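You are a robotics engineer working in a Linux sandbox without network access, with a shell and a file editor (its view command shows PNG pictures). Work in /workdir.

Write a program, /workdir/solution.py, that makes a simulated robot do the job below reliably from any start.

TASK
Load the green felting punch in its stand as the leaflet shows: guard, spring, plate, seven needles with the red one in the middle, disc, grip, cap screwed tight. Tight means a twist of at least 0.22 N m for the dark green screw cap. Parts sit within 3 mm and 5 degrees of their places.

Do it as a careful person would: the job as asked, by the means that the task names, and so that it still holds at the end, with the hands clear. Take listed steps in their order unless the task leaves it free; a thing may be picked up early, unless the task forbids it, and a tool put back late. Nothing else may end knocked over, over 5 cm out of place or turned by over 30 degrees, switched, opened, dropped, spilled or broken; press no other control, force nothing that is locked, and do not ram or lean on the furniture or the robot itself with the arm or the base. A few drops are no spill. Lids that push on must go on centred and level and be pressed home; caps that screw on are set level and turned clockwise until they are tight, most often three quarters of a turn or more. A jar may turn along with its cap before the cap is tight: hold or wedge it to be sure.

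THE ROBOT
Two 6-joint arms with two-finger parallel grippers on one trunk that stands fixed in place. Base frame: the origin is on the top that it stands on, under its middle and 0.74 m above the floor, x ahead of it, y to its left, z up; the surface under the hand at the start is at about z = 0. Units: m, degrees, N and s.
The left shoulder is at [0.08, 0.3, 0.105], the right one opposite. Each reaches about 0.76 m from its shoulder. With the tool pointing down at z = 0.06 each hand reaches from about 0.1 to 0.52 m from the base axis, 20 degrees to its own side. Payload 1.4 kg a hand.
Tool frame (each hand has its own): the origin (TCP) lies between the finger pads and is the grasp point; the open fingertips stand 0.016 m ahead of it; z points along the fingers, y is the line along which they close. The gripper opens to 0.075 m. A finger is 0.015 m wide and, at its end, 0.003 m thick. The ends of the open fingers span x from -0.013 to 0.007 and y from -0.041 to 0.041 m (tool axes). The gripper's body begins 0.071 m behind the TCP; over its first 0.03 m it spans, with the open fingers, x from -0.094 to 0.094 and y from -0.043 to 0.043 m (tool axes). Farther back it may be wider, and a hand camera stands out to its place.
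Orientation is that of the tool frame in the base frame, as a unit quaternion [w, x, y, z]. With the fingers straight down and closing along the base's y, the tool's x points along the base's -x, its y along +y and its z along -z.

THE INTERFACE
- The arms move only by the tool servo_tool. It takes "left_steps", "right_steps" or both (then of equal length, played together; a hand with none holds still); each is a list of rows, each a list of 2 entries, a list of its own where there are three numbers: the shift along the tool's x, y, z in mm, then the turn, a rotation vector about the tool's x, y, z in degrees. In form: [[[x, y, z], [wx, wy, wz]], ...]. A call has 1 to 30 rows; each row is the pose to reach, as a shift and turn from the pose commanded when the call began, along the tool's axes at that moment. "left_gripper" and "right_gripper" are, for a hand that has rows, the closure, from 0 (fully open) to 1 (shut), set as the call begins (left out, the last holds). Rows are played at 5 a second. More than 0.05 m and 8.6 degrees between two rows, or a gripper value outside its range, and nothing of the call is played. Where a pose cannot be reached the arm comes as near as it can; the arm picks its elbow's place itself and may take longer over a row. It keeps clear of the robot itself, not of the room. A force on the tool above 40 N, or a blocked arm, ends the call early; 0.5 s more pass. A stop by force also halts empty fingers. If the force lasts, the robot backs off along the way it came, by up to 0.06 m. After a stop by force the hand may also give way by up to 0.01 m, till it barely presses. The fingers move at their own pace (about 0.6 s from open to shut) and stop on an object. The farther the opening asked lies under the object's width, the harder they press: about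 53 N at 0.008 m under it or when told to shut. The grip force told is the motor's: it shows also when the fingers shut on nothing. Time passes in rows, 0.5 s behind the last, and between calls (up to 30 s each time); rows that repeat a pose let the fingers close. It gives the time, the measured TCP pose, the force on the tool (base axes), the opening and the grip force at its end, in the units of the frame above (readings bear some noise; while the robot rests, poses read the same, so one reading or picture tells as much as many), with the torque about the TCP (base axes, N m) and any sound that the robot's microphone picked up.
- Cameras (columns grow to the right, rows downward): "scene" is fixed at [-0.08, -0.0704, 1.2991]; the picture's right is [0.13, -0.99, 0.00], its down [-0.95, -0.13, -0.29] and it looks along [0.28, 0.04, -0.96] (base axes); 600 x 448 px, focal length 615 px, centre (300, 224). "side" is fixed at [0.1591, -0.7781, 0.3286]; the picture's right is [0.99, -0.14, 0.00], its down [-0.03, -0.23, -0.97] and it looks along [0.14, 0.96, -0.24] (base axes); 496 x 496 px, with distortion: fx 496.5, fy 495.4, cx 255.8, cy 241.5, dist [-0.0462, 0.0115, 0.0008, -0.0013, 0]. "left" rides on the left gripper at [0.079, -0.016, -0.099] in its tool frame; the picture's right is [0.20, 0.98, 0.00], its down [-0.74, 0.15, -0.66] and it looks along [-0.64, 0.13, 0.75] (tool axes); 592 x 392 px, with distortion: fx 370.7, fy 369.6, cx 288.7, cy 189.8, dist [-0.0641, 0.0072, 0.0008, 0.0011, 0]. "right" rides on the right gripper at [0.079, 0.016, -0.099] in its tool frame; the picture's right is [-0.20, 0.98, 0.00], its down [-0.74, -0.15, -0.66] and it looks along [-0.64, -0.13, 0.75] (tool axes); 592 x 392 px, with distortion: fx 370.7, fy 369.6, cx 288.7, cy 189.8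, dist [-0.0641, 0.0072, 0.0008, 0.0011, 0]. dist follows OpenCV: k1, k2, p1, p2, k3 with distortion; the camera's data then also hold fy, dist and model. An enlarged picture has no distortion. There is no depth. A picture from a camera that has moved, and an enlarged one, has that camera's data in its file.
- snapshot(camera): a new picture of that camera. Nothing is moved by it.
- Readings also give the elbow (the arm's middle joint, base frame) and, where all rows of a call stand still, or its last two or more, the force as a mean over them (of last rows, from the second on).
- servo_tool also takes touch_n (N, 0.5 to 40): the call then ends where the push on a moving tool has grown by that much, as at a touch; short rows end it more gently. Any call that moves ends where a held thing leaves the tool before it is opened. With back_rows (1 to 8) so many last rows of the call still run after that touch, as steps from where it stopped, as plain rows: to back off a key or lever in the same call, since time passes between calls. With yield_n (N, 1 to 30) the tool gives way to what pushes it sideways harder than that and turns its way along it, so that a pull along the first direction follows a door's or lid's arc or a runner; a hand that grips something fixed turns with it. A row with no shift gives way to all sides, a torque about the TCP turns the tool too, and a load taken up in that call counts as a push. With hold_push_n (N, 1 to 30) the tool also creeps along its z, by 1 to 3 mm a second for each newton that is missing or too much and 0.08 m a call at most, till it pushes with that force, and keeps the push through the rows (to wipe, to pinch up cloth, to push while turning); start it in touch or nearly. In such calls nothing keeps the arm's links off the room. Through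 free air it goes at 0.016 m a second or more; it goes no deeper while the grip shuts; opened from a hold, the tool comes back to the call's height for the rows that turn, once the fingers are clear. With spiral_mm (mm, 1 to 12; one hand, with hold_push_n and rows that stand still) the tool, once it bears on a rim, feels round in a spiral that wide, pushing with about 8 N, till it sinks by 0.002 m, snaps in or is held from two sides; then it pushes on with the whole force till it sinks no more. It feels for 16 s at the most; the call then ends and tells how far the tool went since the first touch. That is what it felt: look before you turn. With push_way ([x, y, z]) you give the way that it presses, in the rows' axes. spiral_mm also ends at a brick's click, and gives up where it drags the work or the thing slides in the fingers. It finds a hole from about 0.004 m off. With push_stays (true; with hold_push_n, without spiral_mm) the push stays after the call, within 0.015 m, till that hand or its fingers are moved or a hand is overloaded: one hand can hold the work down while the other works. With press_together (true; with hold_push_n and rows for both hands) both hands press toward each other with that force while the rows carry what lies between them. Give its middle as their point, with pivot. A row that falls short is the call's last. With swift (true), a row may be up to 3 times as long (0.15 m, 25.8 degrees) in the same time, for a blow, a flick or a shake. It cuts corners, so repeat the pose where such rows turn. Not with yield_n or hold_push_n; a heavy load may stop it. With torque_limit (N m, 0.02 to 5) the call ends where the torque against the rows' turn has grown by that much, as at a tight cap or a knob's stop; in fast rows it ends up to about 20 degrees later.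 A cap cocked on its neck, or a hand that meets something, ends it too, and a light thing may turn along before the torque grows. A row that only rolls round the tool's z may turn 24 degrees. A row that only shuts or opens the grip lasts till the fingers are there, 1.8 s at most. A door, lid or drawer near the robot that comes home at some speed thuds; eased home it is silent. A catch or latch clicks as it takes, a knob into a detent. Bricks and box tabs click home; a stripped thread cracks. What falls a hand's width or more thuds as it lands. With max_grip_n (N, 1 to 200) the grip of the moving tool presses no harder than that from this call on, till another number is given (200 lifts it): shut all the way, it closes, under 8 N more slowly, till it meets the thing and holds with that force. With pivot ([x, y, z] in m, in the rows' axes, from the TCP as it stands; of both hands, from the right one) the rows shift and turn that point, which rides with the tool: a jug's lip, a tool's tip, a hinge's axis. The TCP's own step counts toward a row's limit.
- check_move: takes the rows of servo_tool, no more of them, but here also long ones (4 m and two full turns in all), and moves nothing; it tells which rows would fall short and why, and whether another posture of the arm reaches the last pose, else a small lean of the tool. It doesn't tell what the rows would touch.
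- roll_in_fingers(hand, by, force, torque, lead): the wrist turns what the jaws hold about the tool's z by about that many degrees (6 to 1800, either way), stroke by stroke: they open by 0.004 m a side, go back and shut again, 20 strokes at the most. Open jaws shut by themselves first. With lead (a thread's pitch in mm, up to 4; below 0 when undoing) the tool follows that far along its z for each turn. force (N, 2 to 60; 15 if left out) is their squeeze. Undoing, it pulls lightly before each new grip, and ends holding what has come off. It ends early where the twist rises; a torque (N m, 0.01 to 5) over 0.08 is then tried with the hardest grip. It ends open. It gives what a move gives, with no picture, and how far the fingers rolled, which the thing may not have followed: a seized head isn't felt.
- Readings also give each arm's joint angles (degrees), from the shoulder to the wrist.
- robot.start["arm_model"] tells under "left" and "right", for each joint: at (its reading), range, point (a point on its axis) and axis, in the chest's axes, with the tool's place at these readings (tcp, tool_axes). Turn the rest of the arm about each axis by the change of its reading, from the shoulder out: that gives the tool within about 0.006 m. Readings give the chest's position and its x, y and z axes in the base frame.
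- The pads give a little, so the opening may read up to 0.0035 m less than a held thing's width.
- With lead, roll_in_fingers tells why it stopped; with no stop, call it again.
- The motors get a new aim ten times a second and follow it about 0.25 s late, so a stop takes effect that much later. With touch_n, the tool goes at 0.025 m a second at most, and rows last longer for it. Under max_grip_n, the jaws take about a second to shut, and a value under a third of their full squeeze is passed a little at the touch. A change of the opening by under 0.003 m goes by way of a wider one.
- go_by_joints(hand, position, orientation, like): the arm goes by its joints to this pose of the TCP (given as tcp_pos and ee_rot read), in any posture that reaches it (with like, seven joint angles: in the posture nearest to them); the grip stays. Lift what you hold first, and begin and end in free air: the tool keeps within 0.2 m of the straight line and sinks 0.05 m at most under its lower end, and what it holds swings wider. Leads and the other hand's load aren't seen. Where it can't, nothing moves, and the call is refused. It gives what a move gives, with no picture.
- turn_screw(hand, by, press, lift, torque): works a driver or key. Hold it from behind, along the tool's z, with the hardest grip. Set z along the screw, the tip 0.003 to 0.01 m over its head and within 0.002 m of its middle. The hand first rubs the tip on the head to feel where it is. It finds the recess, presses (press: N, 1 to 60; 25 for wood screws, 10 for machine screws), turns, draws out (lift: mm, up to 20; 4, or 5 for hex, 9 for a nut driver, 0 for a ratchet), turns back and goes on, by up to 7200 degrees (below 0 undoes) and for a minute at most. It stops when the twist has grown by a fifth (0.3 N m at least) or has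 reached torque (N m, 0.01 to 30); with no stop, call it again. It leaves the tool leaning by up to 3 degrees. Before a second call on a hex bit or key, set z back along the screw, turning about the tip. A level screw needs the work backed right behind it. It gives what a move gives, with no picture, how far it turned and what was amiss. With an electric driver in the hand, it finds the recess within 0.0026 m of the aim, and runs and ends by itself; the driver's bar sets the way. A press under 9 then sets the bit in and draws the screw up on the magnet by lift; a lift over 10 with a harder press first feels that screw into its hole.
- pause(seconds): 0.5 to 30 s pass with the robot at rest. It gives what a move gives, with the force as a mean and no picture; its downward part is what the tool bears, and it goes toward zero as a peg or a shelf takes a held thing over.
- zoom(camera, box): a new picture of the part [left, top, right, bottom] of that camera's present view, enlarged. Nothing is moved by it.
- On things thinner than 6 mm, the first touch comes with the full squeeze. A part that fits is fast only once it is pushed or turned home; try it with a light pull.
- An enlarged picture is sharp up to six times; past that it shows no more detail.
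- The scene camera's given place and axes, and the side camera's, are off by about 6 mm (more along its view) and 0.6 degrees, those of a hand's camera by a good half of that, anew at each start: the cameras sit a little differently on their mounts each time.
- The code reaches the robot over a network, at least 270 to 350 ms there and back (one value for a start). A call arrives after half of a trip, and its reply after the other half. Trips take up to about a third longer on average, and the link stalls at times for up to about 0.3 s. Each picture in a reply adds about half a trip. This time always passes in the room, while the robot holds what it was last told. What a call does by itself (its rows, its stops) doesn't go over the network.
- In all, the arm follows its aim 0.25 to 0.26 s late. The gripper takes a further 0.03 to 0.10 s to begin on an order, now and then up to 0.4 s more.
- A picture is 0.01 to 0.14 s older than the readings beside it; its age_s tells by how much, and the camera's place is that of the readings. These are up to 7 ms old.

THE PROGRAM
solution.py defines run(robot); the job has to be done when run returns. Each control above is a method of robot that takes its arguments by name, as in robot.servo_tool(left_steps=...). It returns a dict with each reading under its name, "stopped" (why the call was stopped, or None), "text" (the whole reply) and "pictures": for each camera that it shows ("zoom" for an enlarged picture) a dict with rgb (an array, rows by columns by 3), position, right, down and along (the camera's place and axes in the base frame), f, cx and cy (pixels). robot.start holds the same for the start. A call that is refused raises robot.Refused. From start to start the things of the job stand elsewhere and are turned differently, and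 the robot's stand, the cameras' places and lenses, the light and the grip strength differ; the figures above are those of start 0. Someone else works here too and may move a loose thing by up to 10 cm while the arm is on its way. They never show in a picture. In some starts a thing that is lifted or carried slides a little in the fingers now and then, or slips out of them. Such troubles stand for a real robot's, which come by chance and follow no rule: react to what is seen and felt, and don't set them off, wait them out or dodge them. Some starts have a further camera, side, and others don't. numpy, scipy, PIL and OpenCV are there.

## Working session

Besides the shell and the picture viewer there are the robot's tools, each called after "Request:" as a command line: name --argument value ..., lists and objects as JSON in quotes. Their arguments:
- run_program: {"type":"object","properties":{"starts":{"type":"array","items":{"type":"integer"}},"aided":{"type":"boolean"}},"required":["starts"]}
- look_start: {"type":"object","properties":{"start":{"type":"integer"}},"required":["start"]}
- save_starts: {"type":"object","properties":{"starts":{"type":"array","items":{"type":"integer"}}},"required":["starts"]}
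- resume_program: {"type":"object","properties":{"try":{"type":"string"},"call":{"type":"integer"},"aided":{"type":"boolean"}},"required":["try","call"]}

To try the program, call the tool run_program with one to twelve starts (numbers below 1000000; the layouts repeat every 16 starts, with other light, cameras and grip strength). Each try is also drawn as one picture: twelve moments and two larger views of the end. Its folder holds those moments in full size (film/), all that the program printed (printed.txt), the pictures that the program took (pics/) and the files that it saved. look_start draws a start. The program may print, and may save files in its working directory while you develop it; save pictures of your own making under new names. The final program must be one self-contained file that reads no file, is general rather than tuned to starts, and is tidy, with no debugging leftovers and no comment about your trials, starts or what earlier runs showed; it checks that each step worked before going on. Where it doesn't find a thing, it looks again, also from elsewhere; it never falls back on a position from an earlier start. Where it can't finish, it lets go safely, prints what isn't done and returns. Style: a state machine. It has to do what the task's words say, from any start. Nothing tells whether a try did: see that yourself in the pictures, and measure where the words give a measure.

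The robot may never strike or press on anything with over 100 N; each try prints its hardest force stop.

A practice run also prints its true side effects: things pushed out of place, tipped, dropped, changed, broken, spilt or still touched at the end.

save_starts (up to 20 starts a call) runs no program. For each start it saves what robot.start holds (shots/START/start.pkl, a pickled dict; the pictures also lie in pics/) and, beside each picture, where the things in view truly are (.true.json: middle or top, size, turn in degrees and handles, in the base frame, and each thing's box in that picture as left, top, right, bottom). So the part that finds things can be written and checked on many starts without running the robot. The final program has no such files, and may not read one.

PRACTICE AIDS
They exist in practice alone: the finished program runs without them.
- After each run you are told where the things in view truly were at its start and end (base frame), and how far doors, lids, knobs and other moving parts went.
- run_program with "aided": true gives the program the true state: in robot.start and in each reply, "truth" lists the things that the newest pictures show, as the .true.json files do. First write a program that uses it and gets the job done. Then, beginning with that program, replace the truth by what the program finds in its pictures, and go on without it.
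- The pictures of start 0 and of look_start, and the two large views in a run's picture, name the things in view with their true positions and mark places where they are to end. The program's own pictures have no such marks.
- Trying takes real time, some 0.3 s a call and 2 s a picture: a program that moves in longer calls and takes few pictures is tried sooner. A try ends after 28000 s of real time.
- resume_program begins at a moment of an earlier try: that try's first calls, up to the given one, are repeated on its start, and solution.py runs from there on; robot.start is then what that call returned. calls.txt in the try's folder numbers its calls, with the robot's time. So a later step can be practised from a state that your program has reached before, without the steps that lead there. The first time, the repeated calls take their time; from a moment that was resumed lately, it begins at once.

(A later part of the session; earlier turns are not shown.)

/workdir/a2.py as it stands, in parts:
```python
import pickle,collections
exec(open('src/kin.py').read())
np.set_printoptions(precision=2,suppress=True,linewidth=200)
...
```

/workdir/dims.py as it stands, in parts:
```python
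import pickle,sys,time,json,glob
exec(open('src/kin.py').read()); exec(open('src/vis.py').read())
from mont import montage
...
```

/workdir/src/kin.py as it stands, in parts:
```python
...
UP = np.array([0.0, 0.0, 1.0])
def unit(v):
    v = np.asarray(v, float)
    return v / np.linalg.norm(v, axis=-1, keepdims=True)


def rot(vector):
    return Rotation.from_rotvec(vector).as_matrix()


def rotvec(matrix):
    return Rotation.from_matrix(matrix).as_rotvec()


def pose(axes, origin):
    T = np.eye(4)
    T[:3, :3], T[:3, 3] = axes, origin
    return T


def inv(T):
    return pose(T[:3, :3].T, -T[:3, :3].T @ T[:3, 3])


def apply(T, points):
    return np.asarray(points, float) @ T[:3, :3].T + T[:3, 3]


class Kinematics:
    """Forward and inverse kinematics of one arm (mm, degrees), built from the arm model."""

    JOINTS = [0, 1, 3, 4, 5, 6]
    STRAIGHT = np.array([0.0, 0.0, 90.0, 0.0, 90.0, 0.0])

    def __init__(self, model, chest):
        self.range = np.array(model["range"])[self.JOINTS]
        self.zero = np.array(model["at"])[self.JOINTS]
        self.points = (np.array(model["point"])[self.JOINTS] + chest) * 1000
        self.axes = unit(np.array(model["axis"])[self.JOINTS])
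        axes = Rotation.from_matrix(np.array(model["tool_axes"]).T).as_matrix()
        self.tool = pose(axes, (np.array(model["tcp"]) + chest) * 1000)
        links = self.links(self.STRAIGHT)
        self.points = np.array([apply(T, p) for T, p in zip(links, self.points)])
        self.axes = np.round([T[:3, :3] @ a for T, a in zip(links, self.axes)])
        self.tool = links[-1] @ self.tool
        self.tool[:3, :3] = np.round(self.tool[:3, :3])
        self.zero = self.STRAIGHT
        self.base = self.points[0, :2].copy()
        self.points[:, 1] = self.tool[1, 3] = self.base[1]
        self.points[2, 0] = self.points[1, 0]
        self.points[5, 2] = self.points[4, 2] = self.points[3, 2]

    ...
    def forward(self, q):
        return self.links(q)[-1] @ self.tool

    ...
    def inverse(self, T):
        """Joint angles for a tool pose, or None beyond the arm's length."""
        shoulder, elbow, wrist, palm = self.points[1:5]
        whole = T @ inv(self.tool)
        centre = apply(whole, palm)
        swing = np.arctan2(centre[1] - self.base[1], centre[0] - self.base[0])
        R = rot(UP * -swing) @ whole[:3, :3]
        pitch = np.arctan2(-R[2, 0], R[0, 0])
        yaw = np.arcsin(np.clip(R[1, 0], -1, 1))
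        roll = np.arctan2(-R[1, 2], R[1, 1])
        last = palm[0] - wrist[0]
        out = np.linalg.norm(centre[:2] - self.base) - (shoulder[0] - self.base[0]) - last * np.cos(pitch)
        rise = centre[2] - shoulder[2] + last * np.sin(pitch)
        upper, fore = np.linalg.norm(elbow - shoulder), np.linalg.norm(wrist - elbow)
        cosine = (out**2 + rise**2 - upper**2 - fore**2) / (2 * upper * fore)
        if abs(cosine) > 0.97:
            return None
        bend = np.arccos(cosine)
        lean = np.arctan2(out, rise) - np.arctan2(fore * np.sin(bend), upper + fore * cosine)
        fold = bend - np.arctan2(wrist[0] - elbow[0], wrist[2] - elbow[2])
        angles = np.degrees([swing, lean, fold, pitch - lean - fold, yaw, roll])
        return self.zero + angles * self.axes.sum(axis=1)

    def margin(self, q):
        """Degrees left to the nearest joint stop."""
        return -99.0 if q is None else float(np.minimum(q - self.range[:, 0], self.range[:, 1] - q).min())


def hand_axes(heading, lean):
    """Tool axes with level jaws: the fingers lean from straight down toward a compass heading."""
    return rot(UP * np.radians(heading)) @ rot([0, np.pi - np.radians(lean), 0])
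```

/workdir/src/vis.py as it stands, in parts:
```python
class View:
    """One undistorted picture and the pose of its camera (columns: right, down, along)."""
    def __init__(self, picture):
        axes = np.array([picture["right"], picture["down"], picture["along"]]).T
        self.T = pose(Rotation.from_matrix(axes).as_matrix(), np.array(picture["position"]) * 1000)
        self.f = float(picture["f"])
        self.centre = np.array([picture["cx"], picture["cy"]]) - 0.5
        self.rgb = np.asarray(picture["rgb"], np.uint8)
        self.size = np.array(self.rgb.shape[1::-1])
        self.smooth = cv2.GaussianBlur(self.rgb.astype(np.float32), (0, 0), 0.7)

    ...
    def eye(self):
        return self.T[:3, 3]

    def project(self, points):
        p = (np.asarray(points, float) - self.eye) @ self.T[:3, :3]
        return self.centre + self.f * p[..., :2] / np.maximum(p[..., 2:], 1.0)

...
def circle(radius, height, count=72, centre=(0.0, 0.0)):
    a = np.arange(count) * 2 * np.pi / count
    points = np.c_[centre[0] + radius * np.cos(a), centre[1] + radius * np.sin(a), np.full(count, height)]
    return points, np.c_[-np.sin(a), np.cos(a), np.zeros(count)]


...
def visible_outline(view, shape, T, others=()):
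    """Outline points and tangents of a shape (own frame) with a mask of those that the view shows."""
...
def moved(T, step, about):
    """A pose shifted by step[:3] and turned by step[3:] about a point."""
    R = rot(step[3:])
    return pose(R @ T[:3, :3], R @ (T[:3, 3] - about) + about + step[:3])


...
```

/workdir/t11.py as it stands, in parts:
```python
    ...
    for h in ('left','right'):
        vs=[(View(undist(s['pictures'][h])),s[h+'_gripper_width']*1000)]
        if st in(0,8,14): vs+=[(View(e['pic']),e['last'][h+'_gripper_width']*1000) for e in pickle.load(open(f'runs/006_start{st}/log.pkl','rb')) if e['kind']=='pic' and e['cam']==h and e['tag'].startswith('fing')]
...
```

```bash
cd /workdir && mkdir -p old && cp -r src old/src0 && python3 - <<'E'
s=open('src/kin.py').read()
s=s.replace('''        """Joint angles for a tool pose, or None beyond the arm's length."""''','''        """Joint angles for a tool pose; beyond the arm's length they lie outside the range."""''')
s=s.replace('''        cosine = (out**2 + rise**2 - upper**2 - fore**2) / (2 * upper * fore)
        if abs(cosine) > 0.97:
            return None
''','''        cosine = np.clip((out**2 + rise**2 - upper**2 - fore**2) / (2 * upper * fore), -1, 1)
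''')
s=s.replace('''return -99.0 if q is None else float(''','''return float(''')
s=s.replace('''        self.zero = np.array(model["at"])''','''        self.range[2, 0] = self.STRETCHED
        self.zero = np.array(model["at"])''')
s=s.replace('''90.0, 0.0])

    def __init__''','''90.0, 0.0])
    STRETCHED = 32.0

    def __init__''')
s=s.replace('''class Kinematics:''','''def shifted(T, shift):
    return pose(T[:3, :3], T[:3, 3] + shift)


def raised(T, height):
    return shifted(T, UP * height)


def upright(point, yaw=0.0):
    return pose(rot(UP * np.radians(yaw)), point)


def bearing(vector):
    return np.degrees(np.arctan2(vector[1], vector[0]))


def wrap(angle, period=360.0):
    return (angle + period / 2) % period - period / 2


def tilt_of(T):
    return np.degrees(np.arccos(np.clip(T[2, 2], -1, 1)))


def levelled(T):
    """The axes of a pose after the shortest turn that stands it upright."""
    return Rotation.align_vectors([UP], [T[:3, 2]])[0].as_matrix() @ T[:3, :3]


def apart(A, B):
    """Distance (mm) and angle (degrees) between two poses."""
    return np.linalg.norm(A[:3, 3] - B[:3, 3]), np.degrees(np.linalg.norm(rotvec(A[:3, :3].T @ B[:3, :3])))


def camera_pose(picture):
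    axes = np.array([picture["right"], picture["down"], picture["along"]]).T
    return pose(Rotation.from_matrix(axes).as_matrix(), np.array(picture["position"]) * 1000)


class Kinematics:''')
open('src/kin.py','w').write(s)
s=open('src/vis.py').read()
s=s.replace('''        axes = np.array([picture["right"], picture["down"], picture["along"]]).T
        self.T = pose(Rotation.from_matrix(axes).as_matrix(), np.array(picture["position"]) * 1000)
''','''        self.T = camera_pose(picture)
''')
open('src/vis.py','w').write(s)
E
cat > src/arm.py <<'E'


class Arm:
    """One arm: its readings, the command that its motors hold, and what is known of its errors."""

    PLAY = np.array([0.13, 0.02, 0.02, 0.02, 0.10, 0.12])
    LAG = np.array([[0.33, 1.0, 0.85, 0.75, 0.6, 0.58], [0.33, 0.55, 0.65, 0.6, 0.6, 0.58]])
    ERROR_SPREAD = np.array([2.5, 2.5, 2.5, 2.5, 2.5, 4.0, 12.0, 12.0, 6.0, 0.3])

    def __init__(self, side, start):
        self.side = side
        self.kin = Kinematics(start["arm_model"][side], np.round(start["chest position"], 3))
        self.q = np.array(start[f"{side}_joint angles"])[Kinematics.JOINTS]
        self.slack = np.zeros(6)
        self.read(start)
        self.command = self.q.copy()
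        self.lag = self.LAG.copy()
        self.errors = np.zeros(len(self.ERROR_SPREAD))
        self.sightings = []
        self.told_mount = inv(self.kin.forward(self.q)) @ camera_pose(start["pictures"][side])
        self.mount = self.told_mount
        self.load = np.zeros((0, 4))
        outward = np.sign(self.kin.base[1])
        self.rest = self.kin.inverse(pose(hand_axes(outward * 35, 30), [270, outward * 445, 250]))

    def read(self, reply):
        w, x, y, z = reply[f"{self.side}_ee_rot"]
        self.note(pose(Rotation.from_quat([x, y, z, w]).as_matrix(), np.array(reply[f"{self.side}_tcp_pos"]) * 1000))
        self.opening = reply[f"{self.side}_gripper_width"] * 1000
        self.force = np.array(reply[f"{self.side}_wrist_force"])
        self.moment = np.array(reply[f"{self.side}_moment"])

    def note(self, told):
        """Take in a tool pose as the motors tell it; the links follow them with some play."""
        q = self.kin.inverse(told)
        self.slack = np.clip(self.slack - (q - self.q), -self.PLAY, self.PLAY)
        self.q = q

    def offsets(self, q, errors=None):
        """True minus told joint angles: fixed offsets, and a shoulder that sags as it leans out."""
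        errors = self.errors if errors is None else errors
        return errors[:6] + np.array([0, errors[9] * q[1] / 30, 0, 0, 0, 0])

    def tool(self, q=None, errors=None):
        """The true tool pose for told joint angles."""
        q = self.q + self.slack if q is None else q
        errors = self.errors if errors is None else errors
        return shifted(self.kin.forward(q + self.offsets(q, errors)), errors[6:9])

    def solve(self, T):
        """The told joint angles for a true tool pose."""
        q = self.kin.inverse(shifted(T, -self.errors[6:9]))
        return q - self.offsets(q - self.offsets(q))

    def jacobian(self, point):
        """Motion of a point (mm) and turn of the tool (degrees) per degree of each joint."""
        J = self.kin.jacobian(self.q + self.offsets(self.q), point - self.errors[6:9])
        return np.vstack([np.radians(J[:3]), J[3:]])

    def rows(self, commands):
        steps = [inv(self.kin.forward(self.command)) @ self.kin.forward(q) for q in commands]
        return [[T[:3, 3].tolist(), np.degrees(rotvec(T[:3, :3])).tolist()] for T in steps]

    def learn(self, seen, known, height, doubt=0.0, spin=1e3):
        """Refine the arm's errors: the hand's camera has seen a thing whose pose is known within doubt mm."""
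        tool = self.tool()
        seen, known = seen @ upright(UP * height), known @ upright(UP * height)
        ray = unit(seen[:3, 3] - (tool @ self.mount)[:3, 3])
        spread = 0.2 * np.eye(3) + 0.8 * np.outer(ray, ray) + doubt**2 * np.diag([1, 1, 0])
        weights = np.linalg.inv(np.linalg.cholesky(spread)), 1 / np.radians([0.8, 0.8, spin])
        self.sightings.append((self.q + self.slack, inv(tool) @ seen, known, *weights))
        self.errors = least_squares(self.misfit, self.errors, x_scale=self.ERROR_SPREAD, max_nfev=8).x

    def misfit(self, errors):
        terms = [errors / self.ERROR_SPREAD]
        for q, in_hand, known, shift_weight, turn_weight in self.sightings:
            T = self.tool(q, errors) @ in_hand
            miss = np.r_[shift_weight @ (T - known)[:3, 3], turn_weight * rotvec(T[:3, :3] @ known[:3, :3].T)]
            terms.append(miss / (1 + miss**2 / 9) ** 0.25)
        return np.concatenate(terms)

    def hand(self, T, opening=None):
        """Balls (x, y, z, radius) that fill the hand and its load."""
        fingers = FINGER + [0, (self.opening if opening is None else opening) / 2, 0, 0]
        balls = np.vstack([PALM, fingers, fingers * [1, -1, 1, 1], self.load])
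        return np.c_[apply(T, balls[:, :3]), balls[:, 3]]

    def limbs(self, q):
        """Balls that fill the arm from its foot to its wrist."""
        links = self.kin.links(q + self.offsets(q))
        return np.array([[*apply(links[k], self.kin.points[k] + at) + self.errors[6:9], radius]
                         for k, at, radius in LIMBS])


FINGER = np.array([(3, 1.5, 14, 2.5), (-4, 1.5, 14, 2.5), (2, 2.5, 4, 4), (-7, 2.5, 4, 4), (-17, 2.5, -2, 4),
                   (1, 4, -10, 5), (-12, 4, -12, 5), (-26, 4, -14, 5), (-2, 8, -30, 8), (-20, 8, -30, 8),
                   (-38, 7, -32, 8), (-5, 10, -55, 11), (-30, 10, -55, 11), (-55, 9, -55, 11)])
PALM = np.array([(85, 0, -105, 30), (45, 0, -113, 17), (10, 0, -117, 13), (-44, 0, -120, 32), (-44, 0, -165, 32),
                 *((x, y, -82, 18) for x in (-10, -44, -78) for y in (-28, 0, 28)), (-82, 0, -105, 18)])
LIMBS = [(0, (0, 0, -35), 48), (0, (15, 0, 10), 48), *((1, (0, 0, z), 40) for z in (0, 50, 100, 150, 200)),
         (2, (0, 0, 0), 55), *((2, (x, 0, 60), 38) for x in (20, 70, 120, 170)), (3, (0, 0, 0), 48),
         (4, (0, 0, 60), 42)]
UPPER_LIMBS = 8


class Block:
    """An obstacle: an upright prism whose plan is a rectangle (half sides) grown by a radius."""

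    def __init__(self, T, half, radius, height):
        self.back, self.half, self.radius, self.height = inv(T), np.array(half), radius, height

    def clearance(self, balls):
        p = apply(self.back, balls[:, :3])
        outside = np.abs(p[:, :2]) - self.half
        beside = np.linalg.norm(np.maximum(outside, 0), axis=1) + np.minimum(outside.max(1), 0) - self.radius
        above = p[:, 2] - self.height
        distance = np.hypot(np.maximum(beside, 0), np.maximum(above, 0)) + np.minimum(np.maximum(beside, above), 0)
        return (distance - balls[:, 3]).min()


def gap(balls, others):
    return (cdist(balls[:, :3], others[:, :3]) - balls[:, 3:] - others[:, 3]).min()


class Trouble(Exception):
    """A step did not go as planned."""


class Rig:
    """Moves the arms against their joints' friction, round obstacles, and takes pictures."""

    SUBSETS = [list(c) for n in range(1, 7) for c in itertools.combinations(range(6), n)]
    SCATTER = 0.11

    def __init__(self, robot):
        self.robot = robot
        self.arms = [Arm(side, robot.start) for side in ("left", "right")]

    def other(self, arm):
        return self.arms[arm is self.arms[0]]

    def play(self, arm, commands, **options):
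        """Play joint commands, one a row. Returns why the call was stopped, if it was."""
        rows = []
        for before, q in zip([arm.command, *commands], commands):
            distance, angle = apart(arm.kin.forward(before), arm.kin.forward(q))
            rows += list(np.linspace(before, q, int(max(distance / 45, angle / 8)) + 2)[1:])
        for first in range(0, len(rows), 30):
            part = rows[first:first + 30]
            reply = self.robot.servo_tool(**{f"{arm.side}_steps": arm.rows(part)}, **options)
            arm.command = part[-1]
            for each in self.arms:
                each.read(reply)
            if reply["stopped"] or "out of reach" in reply["text"]:
                note("STOP", [l for l in reply["text"].split("\n") if not l.startswith(("left_", "right_", "chest", "time", "left j", "right j"))])  #dev
                self.take_hold(arm)
                return reply["stopped"] or "out of reach"
        return None

    def take_hold(self, arm):
        """After a call that ended early, make the command known again by setting it to the reading."""
        told = arm.kin.forward(arm.q)
        x, y, z, w = Rotation.from_matrix(told[:3, :3]).as_quat()
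        arm.command = arm.q
        with contextlib.suppress(self.robot.Refused):
            arm.read(self.robot.go_by_joints(hand=arm.side, position=(told[:3, 3] / 1000).tolist(),
                                             orientation=[w, x, y, z]))

    def follow(self, arm, path, wait=1, free=True, **options):
        """Lead the joints along a path, each commanded as far ahead as friction holds it back."""
        before, path = arm.q, np.array(path)
        way, mark, commands = np.zeros(6), arm.q + arm.slack, []
        for q in path:
            turned = np.abs(q - mark) > 0.03
            way, mark = np.where(turned, np.sign(q - mark), way), np.where(turned, q, mark)
            lead = np.where(way > 0, arm.lag[1], arm.lag[0]) + arm.PLAY
            commands.append(q + np.where(way == 0, -arm.slack, way * lead))
        stopped = self.play(arm, commands + commands[-1:] * wait, **options)
        record("follow", side=arm.side, before=before, path=path, way=way, command=arm.command, q=arm.q, slack=arm.slack, free=free, stopped=stopped, wait=wait)  #dev
        if stopped and free:
            raise Trouble(f"the {arm.side} arm was stopped: {stopped}")
        for j in np.flatnonzero(way) if free else ():
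            k, behind = int(way[j] > 0), (arm.command - arm.q)[j] * way[j]
            gain = 0.5 if abs(arm.q - before)[j] < 5 else 0.15
            arm.lag[k, j] = np.clip(arm.lag[k, j] + gain * (behind - arm.lag[k, j]), 0.1, 1.8 * arm.LAG[k, j])
        return stopped

    def line(self, arm, goal, pace=12.0, **options):
        """Move the tool straight to a pose, by pace mm a row at most."""
        start = arm.tool()
        distance, angle = apart(start, goal)
        count = int(max(distance / pace, angle / 5)) + 1
        step = np.r_[(goal - start)[:3, 3], rotvec(goal[:3, :3] @ start[:3, :3].T)]
        shares = np.r_[0.3, np.arange(1, count), count - 0.3, count] / count if count > 1 else [1.0]
        path = [arm.solve(moved(start, step * share, start[:3, 3])) for share in shares]
        if min(arm.kin.margin(q) for q in path) < 1:
            raise Trouble(f"a pose is beyond the {arm.side} arm's reach")
        return self.follow(arm, path, **options)

    def trim(self, arm, goal, point, weights=(1, 1, 0.3, 0.6, 0.6, 0.1), tries=5):
        """Close in on a pose with as few joints as will do, as each that moves adds its own scatter."""
        weights = np.array(weights)
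        for _ in range(tries):
            now = arm.tool()
            turn = np.degrees(rotvec(goal[:3, :3] @ now[:3, :3].T))
            miss = np.r_[apply(goal, point) - apply(now, point), turn] * weights
            J = arm.jacobian(apply(now, point)) * weights[:, None]
            least, step = miss @ miss - 0.04, None
            for joints in self.SUBSETS:
                angles = np.linalg.lstsq(J[:, joints], miss, rcond=None)[0]
                cost = ((J[:, joints] @ angles - miss) ** 2).sum() + ((self.SCATTER * J[:, joints]) ** 2).sum()
                if cost < least:
                    least, step = cost, angles @ np.eye(6)[joints]
            note("   trim", miss / weights, step)  #dev
            if step is None:
                break
            self.follow(arm, [arm.q + arm.slack + step])

    def room(self, arm, q, blocks, opening=None, other=None):
        """Free space round an arm in a posture, less the wider berth that the robot gives itself."""
        hand, limbs = arm.hand(arm.tool(q), opening), arm.limbs(q)
        moving = np.vstack([hand, limbs[3:]])
        other = self.bulk(self.other(arm)) if other is None else other
        return min(gap(hand, limbs[:UPPER_LIMBS]) - 8, gap(moving, other) - 15, 10 * (arm.kin.margin(q) - 2.5),
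                   hand[0, 2] - 30, *(block.clearance(moving) for block in blocks))

    def bulk(self, arm, q=None):
        q = arm.q if q is None else q
        return np.vstack([arm.hand(arm.tool(q)), arm.limbs(q)])

    def legs(self, arm, stations):
        """Rows that ease from posture to posture."""
        path = []
        for a, b in zip(stations, stations[1:]):
            poses = [arm.kin.forward(q) for q in np.linspace(a, b, 5)]
            distance, angle = np.sum([apart(A, B) for A, B in zip(poses, poses[1:])], 0)
            count = int(max(distance / 36, angle / 6.5)) + 1
            path += [a + (b - a) * share for share in np.r_[np.arange(count) + 0.5, count] / count if distance > 0.5]
        return path

    def allowed(self, arm, path):
        """Whether the robot finds every posture of a path in reach and clear of itself."""
        picked = path[::-(len(path) // 30 + 1)][::-1]
        try:
            return "short" not in self.robot.check_move(**{f"{arm.side}_steps": arm.rows(picked)})["text"]
        except self.robot.Refused:
            return False

    def route(self, arm, goal, blocks):
        """A clear path to a posture: straight in joint space, or with the shoulder drawn back on the way."""
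        start, other = arm.q + arm.slack, self.bulk(self.other(arm))
        ends = [(arm.tool(q)[:3, 3], self.room(arm, q, blocks, other=other)) for q in (start, goal)]

        def clear(q):
            point = arm.tool(q)[:3, 3]
            wanted = min(15, *(room - 2 + 0.1 * np.linalg.norm(point - end) for end, room in ends))
            return self.room(arm, q, blocks, other=other) >= wanted

        def detours(q):
            tucked = np.r_[q[0], arm.rest[1:]]
            lifted = [q - [0, lift, 0, 0, 0, 0] for lift in (8, 18, 30)]
            over = arm.solve(raised(arm.tool(q), 70))
            return [[], [over], *([p] for p in lifted), [tucked], [over, tucked], [lifted[1], tucked]]

        plans = [[start, *out, *back[::-1], goal] for out in detours(start) for back in detours(goal)]
        for plan in sorted(plans, key=lambda plan: np.abs(np.diff(plan, axis=0)).max(1).sum() + 3 * len(plan)):
            path = self.legs(arm, plan)
            between = [(a + b) / 2 for a, b in zip(path, path[1:])]
            if all(map(clear, path + between)) and (not path or self.allowed(arm, path)):
                return path
        return None

    def travel(self, arm, goal, blocks):
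        """Go to a posture; the other arm makes way if it has to."""
        path, other = self.route(arm, goal, blocks), self.other(arm)
        if path is None and (aside := self.route(other, other.rest, blocks)):
            self.follow(other, aside)
            path = self.route(arm, goal, blocks)
        if path is None:
            raise Trouble(f"the {arm.side} arm has no clear way")
        if path:
            self.follow(arm, path, wait=2)

    def grip(self, arm, opening, force=200.0):
        """Set the jaws to an opening (mm), squeezing no harder than a force."""
        closure = float(np.clip(1 - opening / 75, 0, 1))
        self.play(arm, [arm.q] * 2, **{f"{arm.side}_gripper": closure}, max_grip_n=force)

    def zoom(self, camera, T, point, radius):
        """An enlarged picture that shows a ball round a point, for a camera that stands at T."""
        lens = self.robot.start["pictures"][camera]
        size = np.array(lens["rgb"].shape[1::-1])
        p = apply(inv(T), point)
        half = size / 2 * np.clip(2 * lens["f"] * radius / p[2] / size.min(), 1 / 6, 1)
        middle = np.clip([lens["cx"], lens["cy"]] + lens["f"] * p[:2] / p[2], half, size - half)
        box = [int(round(edge)) for edge in (*(middle - half), *(middle + half))]
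        return View(self.robot.zoom(camera=camera, box=box)["pictures"]["zoom"])

    def look(self, arm, point, radius):
        """A hand camera's view of a point, placed where the camera truly is."""
        view = self.zoom(arm.side, arm.tool() @ arm.mount, point, radius)
        arm.note(view.T @ inv(arm.told_mount))
        view.T = arm.tool() @ arm.mount
        return view
E
cat > src/dev.py <<'E'


import os, pickle, time, json
np.set_printoptions(precision=2, suppress=True, linewidth=190)
DEV = dict(calls=[], records=[], n=0, time=0, truth={}, log=None, dir='dbg')
def note(*a):
    if DEV['log'] is None: DEV['log'] = open('notes.txt', 'w')
    print(f"[{DEV['n']}]", *[round(float(x), 2) if isinstance(x, (float, np.floating)) else x for x in a], file=DEV['log'], flush=True)
def record(kind, **k): DEV['records'].append(dict(k, kind=kind, n=DEV['n']))
def show(tag, views, items=(), others=()):
    os.makedirs(DEV['dir'], exist_ok=True); ims = []
    for view in views:
        im = np.ascontiguousarray(view.rgb[:, :, ::-1]).copy()
        for k, (sh, T) in enumerate(items):
            p, t, s = visible_outline(view, sh, T, [o for o in list(items) + list(others) if o[0] is not sh])
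            for u in view.project(apply(T, p[s])): cv2.circle(im, tuple(np.round(u * 16).astype(int)), 10, [(255, 0, 255), (0, 255, 255), (255, 128, 0)][k % 3], -1, cv2.LINE_AA, 4)
        ims.append(im[::-1, ::-1] if view.T[2, 1] > 0 else im)
    h = max(i.shape[0] for i in ims)
    cv2.imwrite(f"{DEV['dir']}/{DEV['n']:04d}_{tag.replace(' ', '_')}.jpg", np.hstack([np.pad(i, ((0, h - i.shape[0]), (0, 0), (0, 0))) for i in ims]), [cv2.IMWRITE_JPEG_QUALITY, 92])
class Recorder:
    def __init__(s, robot):
        s.r, s.start, s.Refused = robot, robot.start, robot.Refused
        s.file = open('calls.pkl', 'wb'); pickle.dump(robot.start, s.file)
    def __getattr__(s, name):
        def call(**k):
            try: r = getattr(s.r, name)(**k)
            except s.Refused as e:
                pickle.dump((name, k, str(e)), s.file); note('REFUSED', name, e); raise
            DEV['n'] += 1; DEV['time'] = r.get('time', DEV['time']); DEV['last'] = r
            keep = dict(r, pictures={c: dict(p, rgb=cv2.imencode('.png', p['rgb'])[1]) for c, p in r.get('pictures', {}).items()})
            pickle.dump((name, k, keep), s.file); s.file.flush()
            return r
        return call
_run = run
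def run(robot):
    t = time.time()
    try: _run(Recorder(robot))
    finally:
        pickle.dump(DEV['records'], open('records.pkl', 'wb')); note('real', time.time() - t, 'cpu', time.process_time())
E
python3 - <<'E'
import json,glob
for f in glob.glob('/workdir/shots/[236]/pics/*scene.true.json'):
    print([t for t in json.load(open(f))['things'] if 'leaf' in t['name']])
E
head -12 runs/006_start12/calls.txt | cut -c1-150; tail -3 runs/009_start4/calls.txt | cut -c1-200
```

```text
[{'name': 'punch leaflet', 'centre': [0.51, 0.111, 0.133], 'size': [0.42, 0.193, 0.265], 'yaw': -85.0, 'tilt': 0, 'foot_top_z': [0.0, 0.265], 'box': [122, 0, 383, 104]}]
[{'name': 'punch leaflet', 'centre': [0.547, 0.057, 0.133], 'size': [0.42, 0.193, 0.265], 'yaw': -83.0, 'tilt': 0, 'foot_top_z': [0.0, 0.265], 'box': [224, 0, 491, 162]}]
[{'name': 'punch leaflet', 'centre': [0.433, 0.08, 0.133], 'size': [0.42, 0.193, 0.265], 'yaw': -90.0, 'tilt': 0, 'foot_top_z': [0.0, 0.265], 'box': [68, 190, 248, 441]}]
1 2.0 s servo_tool
2 2.3 s check_move
3 2.6 s check_move
4 2.9 s check_move
5 3.2 s check_move
6 3.5 s check_move
7 3.8 s check_move
8 4.1 s check_move
9 4.4 s check_move
10 4.7 s check_move
11 5.0 s check_move
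12 5.3 s check_move
61 62.6 s zoom
62 63.1 s zoom
63 65.8 s servo_tool
```

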